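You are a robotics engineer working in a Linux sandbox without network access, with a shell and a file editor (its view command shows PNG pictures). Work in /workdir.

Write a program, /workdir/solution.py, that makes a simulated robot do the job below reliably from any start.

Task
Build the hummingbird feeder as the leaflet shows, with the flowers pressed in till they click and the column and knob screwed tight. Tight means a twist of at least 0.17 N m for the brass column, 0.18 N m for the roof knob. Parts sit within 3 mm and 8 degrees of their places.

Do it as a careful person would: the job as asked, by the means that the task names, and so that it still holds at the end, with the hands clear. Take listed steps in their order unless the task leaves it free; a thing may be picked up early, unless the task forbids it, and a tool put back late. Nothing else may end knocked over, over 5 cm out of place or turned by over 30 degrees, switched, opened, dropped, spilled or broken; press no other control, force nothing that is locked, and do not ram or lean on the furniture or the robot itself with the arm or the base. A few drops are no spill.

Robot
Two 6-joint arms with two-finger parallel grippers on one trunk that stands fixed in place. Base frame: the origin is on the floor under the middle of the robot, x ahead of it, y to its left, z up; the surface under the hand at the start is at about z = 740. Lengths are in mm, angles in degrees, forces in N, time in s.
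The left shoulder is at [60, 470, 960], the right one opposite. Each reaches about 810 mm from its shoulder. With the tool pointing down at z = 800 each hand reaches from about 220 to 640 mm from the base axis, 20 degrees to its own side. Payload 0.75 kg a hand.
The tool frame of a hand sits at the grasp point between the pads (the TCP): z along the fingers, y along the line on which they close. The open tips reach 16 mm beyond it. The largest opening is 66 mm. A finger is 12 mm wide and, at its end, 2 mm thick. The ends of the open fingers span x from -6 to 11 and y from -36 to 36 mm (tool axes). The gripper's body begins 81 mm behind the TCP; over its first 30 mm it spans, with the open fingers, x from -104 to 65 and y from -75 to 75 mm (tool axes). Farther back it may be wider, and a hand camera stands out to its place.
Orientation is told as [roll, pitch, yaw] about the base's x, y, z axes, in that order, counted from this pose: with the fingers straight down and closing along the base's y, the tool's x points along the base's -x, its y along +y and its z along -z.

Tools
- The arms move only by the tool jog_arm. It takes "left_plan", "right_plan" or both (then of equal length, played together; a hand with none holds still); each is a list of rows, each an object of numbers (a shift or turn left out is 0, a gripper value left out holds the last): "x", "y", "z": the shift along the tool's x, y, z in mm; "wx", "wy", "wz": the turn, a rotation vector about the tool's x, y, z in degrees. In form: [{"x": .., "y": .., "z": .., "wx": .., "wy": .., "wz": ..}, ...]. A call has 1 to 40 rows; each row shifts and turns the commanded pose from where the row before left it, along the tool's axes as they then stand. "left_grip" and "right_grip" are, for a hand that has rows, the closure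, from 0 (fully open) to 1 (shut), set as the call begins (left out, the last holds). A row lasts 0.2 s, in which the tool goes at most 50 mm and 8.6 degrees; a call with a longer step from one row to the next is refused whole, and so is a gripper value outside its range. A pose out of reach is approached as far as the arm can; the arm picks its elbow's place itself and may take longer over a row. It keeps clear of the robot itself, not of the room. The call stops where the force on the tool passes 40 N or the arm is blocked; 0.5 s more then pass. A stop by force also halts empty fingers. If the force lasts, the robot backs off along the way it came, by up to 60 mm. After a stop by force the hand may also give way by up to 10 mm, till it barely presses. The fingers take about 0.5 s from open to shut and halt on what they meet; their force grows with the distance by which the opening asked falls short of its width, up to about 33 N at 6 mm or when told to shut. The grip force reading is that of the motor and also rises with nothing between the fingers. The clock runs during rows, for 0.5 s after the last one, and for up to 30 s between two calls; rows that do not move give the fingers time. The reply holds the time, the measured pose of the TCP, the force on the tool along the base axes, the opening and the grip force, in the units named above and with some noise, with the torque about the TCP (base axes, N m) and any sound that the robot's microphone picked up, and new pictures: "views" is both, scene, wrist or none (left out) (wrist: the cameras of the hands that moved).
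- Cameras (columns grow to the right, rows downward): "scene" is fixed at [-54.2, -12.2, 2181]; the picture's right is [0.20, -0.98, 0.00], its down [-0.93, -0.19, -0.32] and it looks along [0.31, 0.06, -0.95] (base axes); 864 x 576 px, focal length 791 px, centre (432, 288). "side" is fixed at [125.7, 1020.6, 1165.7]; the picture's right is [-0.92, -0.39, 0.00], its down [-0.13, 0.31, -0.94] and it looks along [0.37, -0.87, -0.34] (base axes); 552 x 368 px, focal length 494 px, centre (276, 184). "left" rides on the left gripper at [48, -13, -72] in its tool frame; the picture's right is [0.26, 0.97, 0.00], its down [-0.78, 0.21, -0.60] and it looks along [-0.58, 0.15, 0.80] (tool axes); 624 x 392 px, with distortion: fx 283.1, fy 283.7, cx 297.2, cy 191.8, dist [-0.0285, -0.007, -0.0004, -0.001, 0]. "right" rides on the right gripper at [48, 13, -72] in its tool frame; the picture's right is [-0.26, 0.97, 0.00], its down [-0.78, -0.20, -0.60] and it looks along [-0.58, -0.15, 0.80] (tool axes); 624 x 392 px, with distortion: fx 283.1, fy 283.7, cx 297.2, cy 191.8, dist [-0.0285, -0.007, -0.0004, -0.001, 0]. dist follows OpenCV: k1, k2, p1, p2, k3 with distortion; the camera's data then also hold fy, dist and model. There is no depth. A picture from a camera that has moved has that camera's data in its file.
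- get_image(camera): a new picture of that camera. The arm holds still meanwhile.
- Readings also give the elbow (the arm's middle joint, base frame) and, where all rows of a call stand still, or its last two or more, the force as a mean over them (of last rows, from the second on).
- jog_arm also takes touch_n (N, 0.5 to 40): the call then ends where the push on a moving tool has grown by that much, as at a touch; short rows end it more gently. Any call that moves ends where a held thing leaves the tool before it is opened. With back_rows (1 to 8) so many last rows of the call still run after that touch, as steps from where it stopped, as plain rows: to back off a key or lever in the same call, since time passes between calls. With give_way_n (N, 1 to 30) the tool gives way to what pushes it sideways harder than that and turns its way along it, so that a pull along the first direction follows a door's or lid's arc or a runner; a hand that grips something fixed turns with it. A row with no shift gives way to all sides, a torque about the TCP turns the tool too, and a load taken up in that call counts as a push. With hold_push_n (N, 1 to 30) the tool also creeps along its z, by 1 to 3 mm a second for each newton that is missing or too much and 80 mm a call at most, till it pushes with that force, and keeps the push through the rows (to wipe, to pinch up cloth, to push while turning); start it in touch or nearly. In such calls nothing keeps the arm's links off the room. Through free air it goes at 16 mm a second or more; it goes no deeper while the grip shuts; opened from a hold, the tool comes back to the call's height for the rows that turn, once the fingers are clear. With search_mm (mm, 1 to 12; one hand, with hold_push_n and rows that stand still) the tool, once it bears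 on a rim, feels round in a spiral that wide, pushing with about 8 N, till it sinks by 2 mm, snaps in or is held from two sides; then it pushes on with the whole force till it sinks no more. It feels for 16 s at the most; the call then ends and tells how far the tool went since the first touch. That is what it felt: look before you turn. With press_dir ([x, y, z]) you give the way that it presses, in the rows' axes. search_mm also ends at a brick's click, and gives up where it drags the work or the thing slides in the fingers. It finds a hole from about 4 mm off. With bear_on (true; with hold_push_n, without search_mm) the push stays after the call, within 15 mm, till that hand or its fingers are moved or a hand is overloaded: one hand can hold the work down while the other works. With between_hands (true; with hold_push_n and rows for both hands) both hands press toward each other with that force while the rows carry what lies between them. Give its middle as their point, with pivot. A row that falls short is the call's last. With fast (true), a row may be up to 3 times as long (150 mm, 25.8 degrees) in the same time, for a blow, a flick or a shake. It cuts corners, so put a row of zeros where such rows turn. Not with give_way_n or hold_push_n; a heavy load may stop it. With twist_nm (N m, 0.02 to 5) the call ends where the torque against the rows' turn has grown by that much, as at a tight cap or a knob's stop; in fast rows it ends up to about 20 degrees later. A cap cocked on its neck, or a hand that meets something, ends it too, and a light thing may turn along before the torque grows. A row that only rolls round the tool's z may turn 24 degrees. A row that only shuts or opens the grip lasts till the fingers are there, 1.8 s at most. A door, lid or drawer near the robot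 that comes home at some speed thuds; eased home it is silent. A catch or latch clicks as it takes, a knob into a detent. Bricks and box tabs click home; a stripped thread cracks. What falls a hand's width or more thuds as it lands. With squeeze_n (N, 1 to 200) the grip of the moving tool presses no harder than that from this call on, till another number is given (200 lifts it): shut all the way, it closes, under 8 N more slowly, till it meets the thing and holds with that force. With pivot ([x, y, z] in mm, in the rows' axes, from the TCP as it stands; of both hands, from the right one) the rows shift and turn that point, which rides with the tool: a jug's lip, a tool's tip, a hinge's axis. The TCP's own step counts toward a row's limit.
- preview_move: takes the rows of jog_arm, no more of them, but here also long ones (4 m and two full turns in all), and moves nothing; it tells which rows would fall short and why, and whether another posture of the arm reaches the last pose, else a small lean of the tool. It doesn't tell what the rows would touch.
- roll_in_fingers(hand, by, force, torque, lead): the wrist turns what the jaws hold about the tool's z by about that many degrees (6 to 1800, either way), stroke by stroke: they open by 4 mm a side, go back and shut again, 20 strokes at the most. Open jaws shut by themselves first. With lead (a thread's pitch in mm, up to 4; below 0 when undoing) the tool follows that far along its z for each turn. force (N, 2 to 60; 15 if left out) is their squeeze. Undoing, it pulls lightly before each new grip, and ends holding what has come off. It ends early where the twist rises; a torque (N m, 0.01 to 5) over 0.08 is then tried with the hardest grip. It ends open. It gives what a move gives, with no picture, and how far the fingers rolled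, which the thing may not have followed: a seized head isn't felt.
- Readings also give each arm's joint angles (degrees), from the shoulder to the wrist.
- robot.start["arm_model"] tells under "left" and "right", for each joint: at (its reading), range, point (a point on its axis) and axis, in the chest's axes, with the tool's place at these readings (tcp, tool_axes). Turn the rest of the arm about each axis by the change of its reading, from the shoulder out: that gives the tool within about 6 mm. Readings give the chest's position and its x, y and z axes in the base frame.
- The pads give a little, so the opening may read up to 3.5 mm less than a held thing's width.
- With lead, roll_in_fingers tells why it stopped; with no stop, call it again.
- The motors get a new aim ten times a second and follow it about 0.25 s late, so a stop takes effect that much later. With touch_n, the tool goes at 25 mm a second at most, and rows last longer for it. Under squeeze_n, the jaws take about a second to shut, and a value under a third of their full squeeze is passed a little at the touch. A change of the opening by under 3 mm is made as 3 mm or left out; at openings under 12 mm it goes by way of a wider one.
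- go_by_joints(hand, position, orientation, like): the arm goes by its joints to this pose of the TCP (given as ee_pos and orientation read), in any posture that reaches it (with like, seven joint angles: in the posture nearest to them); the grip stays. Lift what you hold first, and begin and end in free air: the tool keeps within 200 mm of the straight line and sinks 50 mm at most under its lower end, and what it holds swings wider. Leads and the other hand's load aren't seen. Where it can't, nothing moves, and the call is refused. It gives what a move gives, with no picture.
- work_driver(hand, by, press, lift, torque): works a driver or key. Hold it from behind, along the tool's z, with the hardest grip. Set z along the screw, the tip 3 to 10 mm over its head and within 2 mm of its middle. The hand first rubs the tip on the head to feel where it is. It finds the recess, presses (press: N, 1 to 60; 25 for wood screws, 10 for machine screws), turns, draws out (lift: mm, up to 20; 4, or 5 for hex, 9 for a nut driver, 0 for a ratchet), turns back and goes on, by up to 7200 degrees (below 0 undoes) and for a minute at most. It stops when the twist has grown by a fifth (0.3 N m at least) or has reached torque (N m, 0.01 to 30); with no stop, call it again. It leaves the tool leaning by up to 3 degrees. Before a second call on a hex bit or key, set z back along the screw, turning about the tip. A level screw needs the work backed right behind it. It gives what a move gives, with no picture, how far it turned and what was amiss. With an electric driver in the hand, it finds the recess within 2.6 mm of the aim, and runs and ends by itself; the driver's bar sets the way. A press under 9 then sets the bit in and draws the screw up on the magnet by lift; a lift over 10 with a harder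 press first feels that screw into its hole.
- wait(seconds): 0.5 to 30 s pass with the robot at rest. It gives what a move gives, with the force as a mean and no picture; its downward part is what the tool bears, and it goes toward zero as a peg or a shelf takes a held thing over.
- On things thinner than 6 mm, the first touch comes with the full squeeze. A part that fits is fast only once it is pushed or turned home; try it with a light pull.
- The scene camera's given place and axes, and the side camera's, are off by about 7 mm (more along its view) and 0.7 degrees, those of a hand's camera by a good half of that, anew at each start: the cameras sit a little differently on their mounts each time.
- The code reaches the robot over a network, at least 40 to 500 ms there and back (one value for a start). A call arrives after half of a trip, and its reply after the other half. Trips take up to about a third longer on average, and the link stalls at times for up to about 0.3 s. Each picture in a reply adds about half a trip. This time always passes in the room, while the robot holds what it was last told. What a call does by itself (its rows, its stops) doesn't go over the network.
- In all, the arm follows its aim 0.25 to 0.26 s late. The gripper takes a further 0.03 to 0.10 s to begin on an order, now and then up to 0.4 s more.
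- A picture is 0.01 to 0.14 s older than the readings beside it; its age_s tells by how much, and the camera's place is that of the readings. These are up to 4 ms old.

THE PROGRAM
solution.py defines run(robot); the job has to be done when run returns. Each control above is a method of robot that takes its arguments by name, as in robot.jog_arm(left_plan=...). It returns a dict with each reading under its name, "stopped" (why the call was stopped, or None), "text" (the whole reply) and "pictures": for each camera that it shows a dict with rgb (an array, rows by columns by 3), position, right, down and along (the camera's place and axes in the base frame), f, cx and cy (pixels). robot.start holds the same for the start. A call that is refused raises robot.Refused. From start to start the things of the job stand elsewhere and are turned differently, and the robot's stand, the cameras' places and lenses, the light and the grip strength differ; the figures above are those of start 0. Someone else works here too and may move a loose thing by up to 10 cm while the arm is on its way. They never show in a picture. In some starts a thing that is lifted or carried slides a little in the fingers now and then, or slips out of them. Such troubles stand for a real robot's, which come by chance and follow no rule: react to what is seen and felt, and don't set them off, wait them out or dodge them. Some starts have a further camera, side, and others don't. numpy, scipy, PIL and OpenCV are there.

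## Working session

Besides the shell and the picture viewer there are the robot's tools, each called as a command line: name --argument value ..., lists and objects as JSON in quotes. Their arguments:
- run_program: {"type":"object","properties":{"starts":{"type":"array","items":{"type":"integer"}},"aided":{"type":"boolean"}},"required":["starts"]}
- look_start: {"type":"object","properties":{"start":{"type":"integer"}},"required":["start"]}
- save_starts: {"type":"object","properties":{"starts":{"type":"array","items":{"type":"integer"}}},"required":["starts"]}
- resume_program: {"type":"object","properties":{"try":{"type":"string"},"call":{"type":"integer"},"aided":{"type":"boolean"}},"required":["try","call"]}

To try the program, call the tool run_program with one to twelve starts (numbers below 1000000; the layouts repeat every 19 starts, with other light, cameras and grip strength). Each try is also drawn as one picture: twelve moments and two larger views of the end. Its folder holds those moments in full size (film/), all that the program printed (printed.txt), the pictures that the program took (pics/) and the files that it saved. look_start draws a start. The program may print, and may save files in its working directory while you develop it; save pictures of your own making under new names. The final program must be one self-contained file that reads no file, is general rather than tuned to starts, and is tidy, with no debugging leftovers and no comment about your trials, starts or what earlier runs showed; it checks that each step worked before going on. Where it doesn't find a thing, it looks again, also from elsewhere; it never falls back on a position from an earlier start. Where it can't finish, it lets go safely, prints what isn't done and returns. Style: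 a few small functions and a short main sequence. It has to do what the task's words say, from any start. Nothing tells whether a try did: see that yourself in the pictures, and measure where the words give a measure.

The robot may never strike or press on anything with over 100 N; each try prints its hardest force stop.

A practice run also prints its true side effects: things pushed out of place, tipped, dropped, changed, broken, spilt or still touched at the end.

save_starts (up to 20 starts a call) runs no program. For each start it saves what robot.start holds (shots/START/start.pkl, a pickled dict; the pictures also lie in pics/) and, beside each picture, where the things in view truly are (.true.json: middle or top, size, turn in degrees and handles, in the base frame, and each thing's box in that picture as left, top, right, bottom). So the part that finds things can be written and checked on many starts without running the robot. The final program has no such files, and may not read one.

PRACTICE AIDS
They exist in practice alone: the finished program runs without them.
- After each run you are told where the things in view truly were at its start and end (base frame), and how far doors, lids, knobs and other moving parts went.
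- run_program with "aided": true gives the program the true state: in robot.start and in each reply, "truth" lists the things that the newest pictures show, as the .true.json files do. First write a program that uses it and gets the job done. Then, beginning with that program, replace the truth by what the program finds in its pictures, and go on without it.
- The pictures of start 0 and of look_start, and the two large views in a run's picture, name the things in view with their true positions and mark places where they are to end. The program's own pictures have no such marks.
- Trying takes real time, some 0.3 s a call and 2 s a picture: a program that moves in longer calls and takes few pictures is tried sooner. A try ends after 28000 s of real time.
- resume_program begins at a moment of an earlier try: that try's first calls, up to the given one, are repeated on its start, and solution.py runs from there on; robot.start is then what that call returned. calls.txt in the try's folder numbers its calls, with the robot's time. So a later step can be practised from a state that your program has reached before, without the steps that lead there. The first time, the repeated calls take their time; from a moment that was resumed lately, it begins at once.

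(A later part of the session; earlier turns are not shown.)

```bash
cd /workdir; cat src/a_geometry.py src/b_vision.py
```

```text
"""Builds the hummingbird feeder with two arms. Lengths are in mm, angles in degrees, poses are 4 x 4 matrices."""
import contextlib
import copy
import functools
import itertools
import operator

import cv2
import numpy as np
from numpy.linalg import inv, norm
from scipy.ndimage import maximum_filter
from scipy.sparse import coo_matrix
from scipy.sparse.csgraph import connected_components
from scipy.spatial import ConvexHull, cKDTree
from scipy.spatial.transform import Rotation

TABLE = 740.0
UP = np.array([0, 0, 1.0])
HERE = np.eye(4)
DOWN = np.diag([-1.0, 1, -1, 1])
first = operator.itemgetter(0)


class Trouble(Exception):
    """A step did not work."""


class NoWay(Trouble):
    """A move was not begun."""


# ---------------------------------------------------------------- poses

def pose(shift=(0, 0, 0), turn=(0, 0, 0)):
    """The pose made of a shift and a rotation vector or matrix."""
    T = np.eye(4)
    T[:3, :3] = Rotation.from_rotvec(turn, degrees=True).as_matrix() if np.ndim(turn) == 1 else turn
    T[:3, 3] = shift
    return T


def spin(axis, angle):
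    """The turn about the x, y or z axis."""
    i, j = {'x': (1, 2), 'y': (2, 0), 'z': (0, 1)}[axis]
    T = np.eye(4)
    T[i, i] = T[j, j] = np.cos(np.radians(angle))
    T[j, i] = np.sin(np.radians(angle))
    T[i, j] = -T[j, i]
    return T


def lift(height):
    return pose(UP * height)


def twist(T):
    """The shift and the rotation vector of a pose, as six numbers."""
    return np.r_[T[:3, 3], Rotation.from_matrix(T[:3, :3]).as_rotvec(degrees=True)]


def untwist(x):
    return pose(x[:3], x[3:])


def apply(T, points):
    return np.asarray(points) @ T[:3, :3].T + T[:3, 3]


def unit(v):
    return v / (norm(v, axis=-1, keepdims=True) + 1e-12)


def wrap(angle, period=360):
    return (angle + period / 2) % period - period / 2


def bearing(v):
    return np.degrees(np.arctan2(v[1], v[0]))


def lean(T):
    """The angle between a pose's z axis and the vertical."""
    return np.degrees(np.arccos(np.clip(T[2, 2], -1, 1)))


def between(A, B, step=10.0):
    """Poses along the straight way from A to B."""
    x = twist(inv(A) @ B)
    n = int(max(norm(x[:3]) / step, norm(x[3:]) / 4)) + 1
    return [A @ untwist(x * k / n) for k in range(1, n + 1)]


# ---------------------------------------------------------------- shapes

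def ring(radius, z, n, at=(0, 0)):
    a = (np.arange(n) + .5) * 2 * np.pi / n
    return np.c_[at[0] + radius * np.cos(a), at[1] + radius * np.sin(a), np.full(n, float(z))]


def line(a, b, n):
    """Points of a straight edge, each with its direction."""
    return np.c_[a + np.outer((np.arange(n) + .5) / n, b - a), np.tile(unit(b - a), (n, 1))]


class Lump:
    """A convex body, perhaps with a hole, that hides what lies behind it."""

    def __init__(self, corners, hole=None):
        planes = ConvexHull(corners).equations
        self.planes = planes[np.unique(planes.round(4), axis=0, return_index=True)[1]]
        self.hole = hole
        self.fixed = np.zeros((0, 6))

    def edges(self, eye):
        return self.fixed

    def span(self, points, rays, grow):
        """How far along each ray it enters and leaves the body."""
        room = grow - (points @ self.planes[:, :3].T + self.planes[:, 3])
        rate = rays @ self.planes[:, :3].T
        t = room / np.where(np.abs(rate) < 1e-9, 1e-9, rate)
        return np.where(rate <= -1e-9, t, -1e9).max(1), np.where(rate > -1e-9, t, 1e9).min(1)


class Solid(Lump):
    """An upright cone or prism. `show` names the edges to look for: bottom rim, top rim, walls."""

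    def __init__(self, r0, z0, r1, z1, show='btw', sides=0, at=(0, 0), hole=None):
        self.ends, self.at, self.contour = ((r0, z0), (r1, z1)), np.array(at, float), 'w' in show and not sides
        corner = 1 / np.cos(np.pi / sides) if sides else 1
        low, high = (ring(r * corner, z, sides or 24, at) for r, z in self.ends)
        super().__init__(np.r_[low, high], hole)
        edges = [self.fixed] + ([hole.fixed] if hole else [])
        for rim, corners, (r, z) in zip('bt', (low, high), self.ends):
            if rim in show and sides:
                edges += [line(a, b, 2 + int(norm(a - b) / 6)) for a, b in zip(corners, np.roll(corners, 1, 0))]
            elif rim in show:
                n = 10 + int(r * .7)
                edges.append(np.c_[ring(r, z, n, at), np.cross(UP, ring(1, 0, n))])
        if 'w' in show and sides:
            edges += [line(a, b, 2 + int(norm(a - b) / 7)) for a, b in zip(low, high)]
        self.fixed = np.concatenate(edges)
        profile = [(r0, z0), (r1, z1)] + [(0, z1)] * ('t' in show and not hole)
        self.skin = np.concatenate([ring(r, z, 3 + int(r * .9), at) for a, b in zip(profile, profile[1:])
                                    for r, z in np.linspace(a, b, 2 + int(norm(np.subtract(a, b)) / 9))])
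        self.core = ring((r0 + r1) / 4 + (hole.ends[0][0] / 2 if hole else 0), (z0 + z1) / 2, 2 + int(r0 / 3), at)

    def edges(self, eye):
        (r0, z0), (r1, z1) = self.ends
        away = eye[:2] - self.at
        cos = (r0 + (r1 - r0) * (eye[2] - z0) / (z1 - z0)) / (norm(away) + 1e-9)
        if not self.contour or abs(cos) >= 1:
            return self.fixed
        sides = [np.array([np.cos(a), np.sin(a)]) for a in np.radians(bearing(away)) + np.arccos(cos) * np.array([-1, 1])]
        return np.concatenate([self.fixed] + [line(np.r_[self.at + r0 * u, z0], np.r_[self.at + r1 * u, z1], 6) for u in sides])


class Placed:
    """A solid at a pose within a larger shape."""

    def __init__(self, solid, T):
        self.solid, self.pose, self.back = solid, T, inv(T)
        self.hole = solid.hole and Placed(solid.hole, T)
        self.skin, self.core = apply(T, solid.skin), apply(T, solid.core)

    def edges(self, eye):
        edges = self.solid.edges(apply(self.back, eye))
        return np.c_[apply(self.pose, edges[:, :3]), edges[:, 3:] @ self.back[:3, :3]]

    def span(self, points, rays, grow):
        return self.solid.span(apply(self.back, points), rays @ self.pose[:3, :3], grow)


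def hidden(solids, points, eye, grow=-.2):
    """Which points the solids hide from the eye."""
    far = norm(eye - points, axis=1)
    rays = (eye - points) / far[:, None]
    out = np.zeros(len(points), bool)
    for solid in solids:
        enter, leave = solid.span(points, rays, grow)
        enter, leave = np.maximum(enter, .3), np.minimum(leave, far)
        hit = enter < leave
        if solid.hole:
            first, last = solid.hole.span(points, rays, .3 - min(grow, 0))
            hit &= (enter < first) | (leave > last)
        out |= hit
    return out


FINGER = [[(8, 0, 16), (8, 2, 16), (-1, 0, 16), (-1, 2, 16), (19.5, 5.5, -40), (19.5, 26.5, -40), (-29, 7.6, -62), (-29, 30, -62)],
          [(x, y, z) for x, z in ((20, -40), (27, -44), (31, -51), (31, -58), (22, -80), (-20, -80), (-20, -60)) for y in (6.5, 36)]]
FINGER_EDGES = [((8.46, 2.74, 14), (16.35, 19.67, -25), 14), ((7.5, 0, 15.8), (0, -.1, 15.4), 4), ((-2.54, .17, 12), (-23.08, 5.91, -45), 14)]


def both_fingers(points, width):
    return [(np.array(points) + [0, width / 2, 0]) * [1, side, 1] for side in (-1, 1)]
from a_geometry import *  # BUILD


# ---------------------------------------------------------------- pictures

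def camera_pose(picture):
    axes = np.array([picture['right'], picture['down'], picture['along']]).T
    return pose(picture['position'], Rotation.from_matrix(axes).as_matrix())


class View:
    """A picture of a hand's camera, freed of distortion, with the joint readings that go with it."""

    def __init__(self, arm, picture):
        self.focal, self.middle = np.array([picture['f'], picture['fy']]), np.array([picture['cx'], picture['cy']])
        self.size = np.array(picture['rgb'].shape[1::-1])
        self.lens = K = np.r_[np.c_[np.diag(self.focal), self.middle], [UP]]
        maps = cv2.initUndistortRectifyMap(K, np.array(picture['dist'], float), None, K, self.size.tolist(), cv2.CV_32F)
        self.rgb = cv2.remap(picture['rgb'], *maps, cv2.INTER_CUBIC, borderMode=cv2.BORDER_REPLICATE)
        self.tone = cv2.GaussianBlur(np.sqrt(self.rgb.astype(np.float32) * 255), (0, 0), .6)
        self.arm, self.q = arm, backward(arm.shoulder, camera_pose(picture) @ inv(arm.stated_mount), arm.q)
        self.fingers = [Lump(c) for piece in FINGER for c in both_fingers(piece, arm.width)]
        self.others = []
        self.locate()

    def locate(self):
        self.tool = self.arm.tool(self.q)
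        self.camera = self.tool @ self.arm.mount()
        self.eye = self.camera[:3, 3]

    def project(self, points):
        p = (points - self.eye) @ self.camera[:3, :3]
        return p[..., :2] / np.maximum(p[..., 2:], 1) * self.focal + self.middle

    def rays(self, pixels):
        """Directions in the camera's own axes."""
        return unit(np.c_[(pixels - self.middle) / self.focal, np.ones(len(pixels))])

    def sees(self, points, blockers=()):
        pixels = self.project(points)
        free = ((pixels > 4) & (pixels < self.size - 5)).all(1)
        for solids, T in [(self.fingers, self.tool), *self.others, *blockers]:
            free[free] = ~hidden(solids, apply(inv(T), points[free]), apply(inv(T), self.eye), grow=1.)
        return free

    def clear(self):
        """1 for the pixels that the hands don't cover, else 0."""
        pixels = np.stack(np.meshgrid(*(np.arange(2., n, 4) for n in self.size)), -1)
        free = self.sees(apply(self.camera, 300 * self.rays(pixels.reshape(-1, 2)))).reshape(pixels.shape[:2])
        return cv2.erode(cv2.resize(np.float32(free), self.size.tolist(), interpolation=cv2.INTER_NEAREST), np.ones((9, 9)))

    def outline(self, solids, T, blockers=()):
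        """The visible edge points of a shape at a pose, with their pixels and their normals in the picture."""
        eye = apply(inv(T), self.eye)
        edges = np.concatenate([solid.edges(eye) for solid in solids])
        edges = edges[~hidden(solids, edges[:, :3], eye)]
        edges = edges[self.sees(apply(T, edges[:, :3]), blockers)]
        pixels, normals = self.normals(edges, T)
        apart = np.unique(pixels // 4 @ [1, 1000], return_index=True)[1]
        return edges[apart, :3], pixels[apart], normals[apart]

    def normals(self, edges, T):
        pixels = self.project(apply(T, edges[:, :3]))
        along = unit(self.project(apply(T, edges[:, :3] + .1 * edges[:, 3:])) - pixels)
        return pixels, np.c_[-along[:, 1], along[:, 0]]

    def slopes(self, pixels, normals, reach):
        """Steps along each normal, and how fast the picture changes at each of them."""
        steps = np.arange(-np.ceil(reach) - 1, np.ceil(reach) + 1.01, .5)
        grid = pixels[:, None] + steps[:, None] * normals[:, None]
        profile = sum(sample(self.tone, grid + k * normals[:, None, ::-1] * [1, -1]) for k in (-1, 0, 1)) / 3
        return steps[1:-1], norm(profile[:, 2:] - profile[:, :-2], axis=2)

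    def nearest_edges(self, pixels, normals, sigma):
        """How far along each normal the likeliest edge of the picture lies, and a weight from 0 to 1."""
        steps, slope = self.slopes(pixels, normals, 2.5 * sigma)
        a, b, c = slope[:, :-2], slope[:, 1:-1], slope[:, 2:]
        peak = (b >= a) & (b > c)
        offset = steps[1:-1] + .25 * (a - c) / np.minimum(a - 2 * b + c, -1e-6) * peak
        weight = peak * b ** 2 / (b ** 2 + 36) * np.exp(-.5 * (offset / sigma) ** 2)
        best = np.arange(len(pixels)), weight.argmax(1)
        return offset[best], weight[best]

    def rates(self, points, pixels, normals, nudged):
        """How far each edge point moves along its normal when the shape takes these poses, each nudged by .01."""
        return np.array([((self.project(apply(T, points)) - pixels) * normals).sum(1) / .01 for T in nudged])


def sample(image, pixels):
    return cv2.remap(image, pixels.astype(np.float32), None, cv2.INTER_LINEAR, borderMode=cv2.BORDER_REPLICATE)


def scan(solids, T, views, moves, blockers=()):
    """Tries small moves of a shape from the pose T; gives how far the one that meets the most edges stands out, and that move."""
    score, count, poses = np.zeros(len(moves)), 5, moves @ T
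    for view in views:
        points, pixels, normals = view.outline(solids, T, blockers)
        if len(points):
            pixels = view.project(points @ poses[:, :3, :3].transpose(0, 2, 1) + poses[:, None, :3, 3])
            slope = norm(sample(view.tone, pixels + .7 * normals) - sample(view.tone, pixels - .7 * normals), axis=2)
            score += (slope / (slope + 14)).sum(1)
            count += len(points)
    return (score.max() - np.median(score)) / count, moves[score.argmax()]


@functools.cache
def shifts(reach, axes=(0, 1)):
    """A square grid of shifts along two axes."""
    steps = np.linspace(-reach, reach, max(21, reach * 4 // 3 + 1))
    moves = np.tile(HERE, (len(steps) ** 2, 1, 1))
    moves[:, axes, 3] = list(itertools.product(steps, repeat=2))
    return moves


def adjust(shapes, views, place, spread, sigmas=(3, 2, 1.5, 1, 1), start=0):
    """Finds the numbers x that lay the shapes' edges on those of the pictures; also gives each shape's share of edges that match.

    place(x)[i][k] is the pose of shape k in view i. `spread` tells how far from zero each number may be.
    """
    x, spread = np.zeros(len(spread)) + start, np.array(spread, float)
    for sigma in sigmas:
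        poses, nudged = place(x), [place(x + .01 * e) for e in np.eye(len(x))]
        stiffness, pull, matched = np.diag(spread ** -2), -x / spread ** 2, np.zeros((len(shapes), 2))
        for (i, view), (k, solids) in itertools.product(enumerate(views), enumerate(shapes)):
            points, pixels, normals = view.outline(solids, poses[i][k], [other for n, other in enumerate(zip(shapes, poses[i])) if n != k])
            if len(points):
                offset, weight = view.nearest_edges(pixels, normals, sigma)
                rates = view.rates(points, pixels, normals, [other[i][k] for other in nudged]) / sigma
                stiffness, pull = stiffness + rates * weight @ rates.T, pull + rates * weight @ offset / sigma
                matched[k] += weight.sum(), len(weight)
        x = x + np.linalg.solve(stiffness, pull)
    return x, matched[:, 0] / (matched[:, 1] + 5)


def fit(solids, guess, pivot, views, spread, **options):
    """Fits one shape to the views; gives its score and its pose. The spread is told in the axes of the pivot."""
    offset = inv(pivot) @ guess
    x, scores = adjust([solids], views, lambda x: [[pivot @ untwist(x) @ offset]] * len(views), spread, **options)
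    return scores[0], pivot @ untwist(x) @ offset


# ---------------------------------------------------------------- calibration

ERROR_SPREAD = np.array([1.2, .4, .4, 3.5, 2, 3] + [4, 4, 4, .35, .35, .35] + [3, 3, 3])


def features(view):
    """Directions and descriptors of a picture's distinct spots."""
    keys, marks = cv2.SIFT_create(contrastThreshold=.02).detectAndCompute(cv2.cvtColor(view.rgb, cv2.COLOR_RGB2GRAY), None)
    rays, mount = view.rays(np.array([key.pt for key in keys]) - .25), view.arm.mount()
    free = ~hidden(view.fingers, apply(mount, 300 * rays), mount[:3, 3], grow=4)
    return rays[free], np.sqrt(marks / marks.sum(1, keepdims=True))[free]


def matches(a, b):
    likeness = a @ b.T
    best, (second, first) = likeness.argmax(1), np.partition(likeness, -2, axis=1)[:, -2:].T
    good = np.flatnonzero((likeness.argmax(0)[best] == np.arange(len(a))) & (1 - first < .6 * (1 - second)))
    return np.c_[good, best[good]]


def descend(residuals, x, spread, scales):
    """Robust least squares, with x drawn toward zero as its spread tells."""
    for scale in scales:
        r = residuals(x)
        rates = np.array([residuals(x + .01 * e) - r for e in np.eye(len(x))]) / .01
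        weighted = rates / (scale ** 2 + r ** 2)
        x = x - np.linalg.solve(weighted @ rates.T + np.diag(spread ** -2), weighted @ r + x / spread ** 2)
    return x


def find_fingers(arm, views):
    """Sets a camera's mount by the open fingers, which all its views share; gives their misfit as a function of its errors."""
    still = copy.copy(views[0])
    still.tone = np.median([view.tone for view in views], 0)
    edges = np.concatenate([line(*ends, n) for a, b, n in FINGER_EDGES for ends in both_fingers([a, b], 66)])

    def seen(errors):
        still.camera = arm.stated_mount @ untwist(errors)
        still.eye = still.camera[:3, 3]
        return still.normals(edges, HERE)

    normals = seen(np.zeros(6))[1]
    grid = np.array(list(itertools.product(np.arange(-17, 17.1, .8), np.arange(-17, 17.1, .8), np.arange(-15, 16, 3))))
    pixels = still.project(edges[:, :3] - (grid @ arm.stated_mount[:3, :3].T)[:, None])
    contrast = norm(sample(still.tone, pixels + 3 * normals) - sample(still.tone, pixels - 3 * normals), axis=2)
    errors = np.r_[grid[np.minimum(contrast, 120).sum(1).argmax()], 0, 0, 0]
    for sigma in (3, 2, 1.5, 1, 1, 1):
        pixels, normals = seen(errors)
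        offset, weight = still.nearest_edges(pixels, normals, sigma)
        misfit = lambda e: (((seen(e)[0] - pixels) * normals).sum(1) - offset) * np.sqrt(weight)
        errors = descend(misfit, errors, ERROR_SPREAD[6:12], [sigma])
    arm.errors[6:12] = errors
    return misfit


def calibrate(arms, views):
    """Finds the errors of the joint readings, camera mounts and shoulders from spots that several pictures share."""
    misfits = [find_fingers(arm, [view for view in views if view.arm is arm]) for arm in arms]
    rays, marks = zip(*map(features, views))
    begins = np.cumsum([0] + [len(r) for r in rays])
    rays, owner = np.concatenate(rays), np.repeat(np.arange(len(views)), np.diff(begins))
    pairs = (matches(marks[i], marks[j]) + begins[[i, j]] for i, j in itertools.combinations(range(len(views)), 2))
    pairs = np.concatenate([p for p in pairs if len(p) >= 15])

    def sight(x):
        for arm, errors in zip(arms, x.reshape(2, -1)):
            arm.errors = errors
        cameras = np.array([view.arm.tool(view.q) @ view.arm.mount() for view in views])[owner]
        return cameras[:, :3, 3], np.einsum('nij,nj->ni', cameras[:, :3, :3], rays)

    def pair_gaps(x):
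        eyes, lines = sight(x)
        a, b = (np.cross(eyes[pairs[:, 1]] - eyes[pairs[:, 0]], lines[k]) for k in pairs.T)
        return views[0].focal[0] * (a * lines[pairs[:, 1]]).sum(1) / np.sqrt((a * a + b * b).sum(1))

    def track_gaps(x):
        eyes, lines = (a[used] for a in sight(x))
        across = np.eye(3) - lines[:, :, None] * lines[:, None]
        spots = np.linalg.solve((gather @ across.reshape(-1, 9)).reshape(-1, 3, 3) + 1e-9 * np.eye(3),
                                (gather @ np.einsum('nij,nj->ni', across, eyes))[..., None])[..., 0]
        return views[0].focal[0] * np.cross(unit(spots[track] - eyes), lines).ravel()

    def with_fingers(gaps):
        return lambda x: np.concatenate([gaps(x)] + [misfit(e[6:12]) for misfit, e in zip(misfits, x.reshape(2, -1))])

    spread = np.tile(ERROR_SPREAD, 2)
    x = descend(with_fingers(pair_gaps), np.concatenate([arm.errors for arm in arms]), spread, np.repeat([30, 20, 12, 8, 5, 3, 2, 1], 2))
    good = pairs[np.abs(pair_gaps(x)) < 1]
    label = connected_components(coo_matrix((np.ones(len(good)), good.T), (len(rays),) * 2), directed=False)[1]
    used = np.flatnonzero(np.bincount(label)[label] >= 3)
    track = np.unique(label[used], return_inverse=True)[1]
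    gather = coo_matrix((np.ones(len(used)), (track, np.arange(len(used))))).tocsr()
    gaps = track_gaps(descend(with_fingers(track_gaps), x, spread, [.5] * 5))
    for view in views:
        view.locate()
    print('calibration', len(pairs), len(good), len(used), np.median(np.abs(gaps)).round(3))  # DEV
    return len(good) > .25 * len(pairs) and np.median(np.abs(gaps)) < .3


# ---------------------------------------------------------------- the arms' geometry

ELBOW, FOREARM, HAND = np.array([59.55, 0, 300]), 300.0, 199.8
STRETCH = norm(ELBOW) + FOREARM
LOWEST, HIGHEST = np.array([-170, -100, 5, -170, -100, -170]), np.array([170, 67, 173, 170, 121, 170])


def forward(shoulder, q):
    elbow = pose(shoulder, HERE[:3, :3]) @ spin('z', q[0]) @ spin('y', q[1]) @ pose(ELBOW, HERE[:3, :3])
    T = elbow @ spin('y', q[2])
    T[:3, 3] += FOREARM * T[:3, 2]
    T = T @ spin('z', q[3]) @ spin('y', q[4]) @ spin('z', q[5])
    T[:3, 3] += HAND * T[:3, 2]
    return T


def backward(shoulder, T, near):
    """The joint angles for a pose of the tool, with the wrist turned the way that is nearest to `near`."""
    wrist = T[:3, 3] - HAND * T[:3, 2] - shoulder
    far, upper, rake = norm(wrist), norm(ELBOW), np.arctan2(ELBOW[0], ELBOW[2])
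    raised = np.arccos(min(1, (upper ** 2 + far ** 2 - FOREARM ** 2) / (2 * upper * far)))
    bent = np.arccos(min(1, (far ** 2 - upper ** 2 - FOREARM ** 2) / (2 * upper * FOREARM)))
    q = np.r_[bearing(wrist), np.degrees([np.arccos(wrist[2] / far) - raised - rake, bent + rake])]
    M = (spin('z', q[0]) @ spin('y', q[1] + q[2])).T @ T
    q = np.r_[q, bearing(M[:, 2]), lean(M), bearing(M[2, :2] * [-1, 1])]
    flipped = wrap(q * [1, 1, 1, 1, -1, 1] + [0, 0, 0, 180, 0, 180])
    return min(q, flipped, key=lambda option: np.abs(option - near)[3:5].sum())
```

```bash
cd /workdir; cat src/c_arm.py src/d_parts.py
```

```text
from b_vision import *  # BUILD


# ---------------------------------------------------------------- moving an arm

FINE = np.array([.04, .06, .06, .15, .1, .3])  # joint errors too small to chase
STIFFNESS = np.array([2.3, 4.8, 5.5, 1.8, 2.8, .5])  # of the joints, in N m a degree
OPEN = 66.0
PAD = pose([3.5, 0, 8])  # the middle of the gripping pads, in the tool's frame


def box(xs, ys, zs):
    axes = [np.linspace(low, high, 2 + int((high - low) / 22)) for low, high in (xs, ys, zs)]
    return np.array(list(itertools.product(*axes)))


BODY = np.concatenate([box((-30, 34), (-75, 75), (-130, -81)), box((-104, -30), (-25, 25), (-160, -100)),
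                       box((34, 68), (-22, 22), (-100, -70)), box((-30, 30), (-35, 35), (-230, -130))])
FINGER_POINTS = np.concatenate([line(np.array(FINGER[0][k], float), np.array(FINGER[0][k + 4], float), 8)[:, :3] for k in range(4)]
                               + [line(np.array([3.5, 2, 16]), np.array([-5, 28, -50]), 8)[:, :3], *FINGER])


def fingers(width):
    return np.concatenate(both_fingers(FINGER_POINTS, width))


class Arm:
    """One arm: where it truly is, and commands that allow for its joints' friction."""

    def __init__(self, robot, side):
        self.robot, self.side, self.other = robot, side, None
        self.shoulder = np.array([60, 470 if side == 'left' else -470, 960.])
        self.errors = np.zeros(15)  # of the six joints, the camera's mount and the shoulder's place
        self.q = self.aim = np.array([0, 0, 90, 0, 90, 0.])
        self.slack = np.zeros(6)
        self.read(robot.start)
        self.forget_aim()
        self.stated_mount = inv(forward(self.shoulder, self.q)) @ camera_pose(robot.start['pictures'][side])
        self.load = self.hold = None  # the part in the hand and its pose in the tool's frame
        self.clicks = 0

    def tool(self, q=None):
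        return forward(self.shoulder + self.errors[12:], (self.q if q is None else q) + self.errors[:6])

    def mount(self):
        return self.stated_mount @ untwist(self.errors[6:12])

    def solve(self, T, near=None):
        return backward(self.shoulder + self.errors[12:], T, self.q if near is None else near) - self.errors[:6]

    def reach_left(self, T):
        return STRETCH - norm(T[:3, 3] - HAND * T[:3, 2] - self.shoulder - self.errors[12:])

    def friction(self, q):
        """How far each joint trails its command."""
        return np.array([.2, max(.4, .003 * (norm(forward(0 * UP, q)[:2, 3]) - 120)), .3, .2, .25, .25])

    def read(self, reply):
        turn = Rotation.from_euler('xyz', reply[self.side + '_orientation'], degrees=True).as_matrix()
        rough = np.delete(reply[self.side + '_joint angles'], 2) * np.where([1, 0, 0, 1, 0, 1], -np.sign(self.shoulder[1]), 1)
        q = backward(self.shoulder, pose(reply[self.side + '_ee_pos'], turn) @ DOWN, rough)
        self.slack, self.q = np.clip(self.slack - (q - self.q), -self.friction(q), self.friction(q)), q
        self.width, self.reply = reply[self.side + '_width'], reply

    def call(self, control, **options):
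        try:
            reply = getattr(self.robot, control)(**options)
        except self.robot.Refused as refusal:
            self.forget_aim()
            raise Trouble(f'the robot refused: {refusal}')
        if self.side + '_ee_pos' in reply:
            self.read(reply)
            self.other.read(reply)
        self.robot.note(self, reply)  # DEV
        self.clicks += 'snap' in reply['text'] or 'click' in reply['text']
        return reply

    def forget_aim(self):
        """To be called when the robot has set the command to where the hand is."""
        self.aim, self.slack = self.q, np.zeros(6)

    def rows_to(self, aim):
        """The rows that take the command to these joint angles."""
        A, B = forward(self.shoulder, self.aim), forward(self.shoulder, aim)
        x = twist(inv(A) @ B)
        n = 1 + int(max(norm(x[:3]) / 45, norm(x[3:]) / 8))
        stops = [untwist(x * k / n) for k in range(n + 1)]
        self.aim, self.slack = aim, self.slack + aim - self.aim
        return [dict(zip(('x', 'y', 'z', 'wx', 'wy', 'wz'), twist(inv(C) @ D).tolist())) for C, D in zip(stops, stops[1:])]

    def sag(self):
        """By how much the command leads the joints, other than for friction or for a hard push."""
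        force = np.array(self.force())
        return self.aim - self.q - self.slack + self.yielding(force * (1 - 12 / max(12, norm(force))))

    def rows(self, goals, gain=1.0):
        """The rows that take the joints through these angles, each command leading its goal by the friction."""
        rows, last, lead, sag = [], self.q, self.slack, self.sag()
        for goal in goals:
            way = goal - last
            needed = .8 * self.friction(goal) * np.tanh(way / FINE)
            lead = np.where((np.abs(way) > FINE) & (lead * np.sign(way) > np.abs(needed)), lead, needed)
            rows += self.rows_to(last + gain * way + sag + lead)
            last = goal
        return rows

    def push(self, shift=(0, 0, 0), turn=(0, 0, 0), step=10.0, **options):
        """Shifts and turns the command in the base's axes, however the hand follows."""
        A = self.tool(self.aim)
        B = pose(A[:3, 3] + shift, turn) @ pose(turn=A[:3, :3])
        return self.jog([row for T in between(A, B, step) for row in self.rows_to(self.solve(T, self.aim))], **options)

    def yielding(self, force):
        """By how much the joints' command has to lead for the tip to exert a force."""
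        travel = np.array([self.tip(self.tool(self.q + np.degrees(e) / 1000)) for e in np.eye(6)]) - self.tip(self.tool())
        return travel @ force / STIFFNESS

    def steer(self, aim):
        """Eases the command over to these joint angles."""
        self.jog([row for step in np.linspace(self.aim, aim, 4)[1:] for row in self.rows_to(step)])

    def press(self, force):
        """Presses straight down by so many newtons more."""
        self.steer(self.aim + self.yielding(-force * UP))

    def roll(self, angle, **options):
        """Turns the last joint alone, clockwise as the hand sees it."""
        n = 1 + int(abs(angle) / (12 if options else 22))
        self.aim = self.aim + np.eye(6)[5] * angle
        self.jog([{'wz': float(angle / n)}] * n, **options)

    def force(self):
        return self.reply[self.side + '_wrist_force']

    def twist(self):
        """The torque that resists such a turn."""
        return -forward(self.shoulder, self.q)[:3, 2] @ self.reply[self.side + '_moment']

    def jog(self, rows, opening=None, **options):
        """Plays rows."""
        if opening is not None:
            options[self.side + '_grip'] = float(np.clip(1 - opening / OPEN, 0, 1))
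        for k in range(0, len(rows), 40):
            reply = self.call('jog_arm', **{self.side + '_plan': rows[k:k + 40]}, **options)
            if reply['stopped'] or 'short' in reply['text'] or 'hold_push_n' in options:
                self.robot.remarks(reply) and print('  jog:', self.side, self.robot.remarks(reply)[:260])  # DEV
                self.forget_aim()
            if reply['stopped'] and not {'twist_nm', 'touch_n'} & set(options):
                raise Trouble(f"the {self.side} hand was stopped: {reply['stopped']}")

    def move(self, T, step=30.0, **options):
        """Goes straight to a pose of the tool."""
        goals = [self.q]
        for P in between(self.tool(), T, step):
            goals.append(self.solve(P, goals[-1]))
        return self.jog(self.rows(goals[1:]), **options)

    def tip(self, T):
        """Where the load's origin, or else the middle of the pads, is with the tool at T."""
        return (T @ (self.hold if self.load else PAD))[:3, 3]

    def miss(self, T):
        """The shift of the tip and the turn, in the base's axes, by which the tool is off a pose."""
        now = self.tool()
        return np.r_[self.tip(now) - self.tip(T), twist(now @ inv(T))[3:]]

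    def settle(self, T, across=.8, height=2.0, tries=6):
        """Corrects until the tip is this near to its place, or until something is in the way; returns the miss."""
        start = self.tool(self.aim)[:3, 3] - self.tool()[:3, 3]
        for _ in range(tries):
            miss = self.miss(T)
            near = norm(miss[:2]) < across and abs(miss[2]) < height and norm(miss[3:]) < across + .3
            landed = miss[2] > height and self.force()[2] > 9
            if near or landed or norm(self.tool(self.aim)[:3, 3] - self.tool()[:3, 3] - start) > 22 and norm(miss[:3]) > 2:
                break
            self.jog(self.rows([self.solve(T)], gain=.75))
        return self.miss(T)[:3]

    def grip(self, opening, squeeze=200):
        self.jog([{}], opening=opening, squeeze_n=squeeze)

    def look(self):
        view = View(self, self.call('get_image', camera=self.side)['pictures'][self.side])
        view.others = [([Lump(c) for piece in FINGER for c in both_fingers(piece, self.other.width)] + [Lump(BODY)], self.other.tool())]
        return view

    def points(self, q, whole=True):
        """Points all over the forearm and the hand, in the base frame; the whole includes the fingers and the load."""
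        T = self.tool(q)
        elbow = self.shoulder + apply(spin('z', q[0]) @ spin('y', q[1]), ELBOW)
        points = [apply(T, BODY), line(elbow, apply(T, -HAND * UP), 8)[:, :3] - 25 * UP]
        if whole:
            points += [apply(T, fingers(self.width))]
            points += [apply(T @ self.hold, self.load.kind.skin)] if self.load else []
        return np.concatenate(points)
from c_arm import *  # BUILD


# ---------------------------------------------------------------- the parts

class Kind:
    """A sort of part: its shape (origin in the middle of the underside), symmetry, colour, the height and width at
    which it is gripped, the tilts at which it can lie, and the turns that bring a pair of its faces across y."""

    def __init__(self, name, solids, sides, colour, grip, width, tilts=(0,), faces=None):
        self.name, self.solids, self.sides, self.colour = name, solids, sides, np.array(colour, float)
        self.grip, self.width, self.tilts = grip, width, tilts
        self.faces = faces or np.arange(0, 360, 360 / (sides or 24))
        self.lying = next((tilt for tilt in tilts if tilt), 0)
        self.skin, self.core = np.concatenate([solid.skin for solid in solids]), np.concatenate([solid.core for solid in solids])
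        self.height, self.radius = self.skin[:, 2].max(), norm(self.skin[:, :2], axis=1).max()
        self.small = self.radius < 20

    def with_flower(self, port):
        solids = [Solid(8, 5, 8, 17, '', at=port), Solid(14, 17, 14, 20, '', at=port)]
        return Kind(self.name, self.solids + solids, self.sides, self.colour, self.grip, self.width)

    def resting(self, tilt, yaw):
        """A pose on the table, with the middle of the part over the origin."""
        T = spin('z', yaw) @ spin('y', tilt) @ lift(-self.height / 2)
        return lift(TABLE - apply(T, self.skin)[:, 2].min()) @ T


def hub(bottom, top):
    return Solid(13, bottom, 13, top, 'tw', 4, hole=Solid(6.5, -1, 6.5, top, 't', 4))


def cup(radius, height):
    return Solid(radius, 0, radius, height, 'bt', hole=Solid(radius - 3.5, 4, radius - 3.5, height, 't'))


def petal(at):
    solid = Solid(5.4, 24, 4.3, 26.6, 'bt', at=at)
    solid.fixed = solid.fixed[(solid.fixed[:, :2] - at) @ at > 0]
    return solid


PORTS = [(43, 0), (0, 43), (-43, 0), (0, -43)]
SPOKES = [Placed(Solid(2.5, 13, 2.5, 72, 'w'), lift(2.5) @ spin('z', angle) @ spin('y', 90)) for angle in (0, 90, 180, 270)]
POST, STUD = 152, 169.5
FOOT = Kind('foot', [Solid(59.6, 0, 59.6, 11.5, 'bt'), Solid(6, 11.5, 6, POST, 'tw', 4), Solid(3.6, POST, 3.6, STUD, 'tw')], 4, (58, 82, 29), 135, 12)
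MOAT = Kind('ant moat', [cup(40, 20), hub(4, 34)], 4, (14, 45, 58), 28, 26)
SPACER = Kind('spacer', [Solid(15, 0, 15, 34, hole=Solid(8.8, -1, 8.8, 34, 't'))], 0, (150, 110, 40), 26, 30, (0, 90))
PERCH = Kind('perch ring', [Solid(78, 2.5, 78, 3, 't', hole=Solid(72, -1, 72, 3, 't')), hub(0, 20), *SPOKES], 4, (40, 32, 14), 16, 26)
BASIN = Kind('basin', [cup(61, 28), hub(4, 28)], 4, (152, 127, 80), 22, 26)
COVER = Kind('cover', [Solid(63, 0, 63, 5, 'bt'), hub(5, 20)] + [Solid(4.5, 2, 4.5, 5, 't', at=at) for at in PORTS], 4, (186, 44, 10), 16, 26)
ROOF = Kind('roof', [Solid(67.7, 0, 67.7, 3, 'bt'), Solid(67.7, 3, 13, 21, ''), Solid(13, 21, 13, 34, hole=Solid(4.5, 0, 4.5, 34, 't'))], 0, (48, 132, 63), 31, 26)
FLOWER = Kind('flower', [Solid(3.6, 0, 3.6, 12, 'bw'), Solid(8, 12, 8, 24, 'bw'), *map(petal, ring(9, 0, 6)[:, :2]),
                         Solid(4, 26, 4, 27, 't', hole=Solid(1.5, 26, 1.5, 27, 't'))], 6, (225, 168, 42), 25, 27, (0, 65, 180), range(15, 360, 30))
COLUMN = Kind('column', [Solid(11, 0, 11, 55, sides=6), Solid(4, 0, 4, 9, 'b'), Solid(3.5, 55, 3.3, 83.5, 'tw')], 6, (180, 120, 8), 27, 23, (90, 0), range(30, 360, 60))
KNOB = Kind('knob', [Solid(8.8, 0, 8.8, 6, 'bw'), Solid(13.2, 6, 13.2, 17, sides=8), Solid(13.2, 17, 1.9, 30, 't', 8)], 8, (200, 46, 20), 14, 27, (0, 90, 139))
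KINDS = [FOOT, MOAT, PERCH, BASIN, COVER, ROOF, SPACER, COLUMN, KNOB] + 4 * [FLOWER]


class Part:
    def __init__(self, kind, T):
        self.kind, self.pose = kind, T
        self.level = 0  # its height in the feeder
        self.by_stud = False

    @property
    def upturned(self):
        return self.kind is FLOWER and lean(self.pose) > 160

    @property
    def grip(self):
        return 11 if self.upturned else 73 if self.by_stud else self.kind.grip

    @property
    def width(self):
        return 15 if self.upturned else 7 if self.by_stud else self.kind.width

    def grasp(self, tilt):
        """A pose of the tool in the part's frame, with the fingers closing along y."""
        return lift(self.grip) @ spin('y', -tilt) @ DOWN @ inv(PAD)

    def points(self):
        return apply(self.pose, self.kind.skin)

    def middle(self):
        return apply(self.pose, UP * self.kind.height / 2)
```

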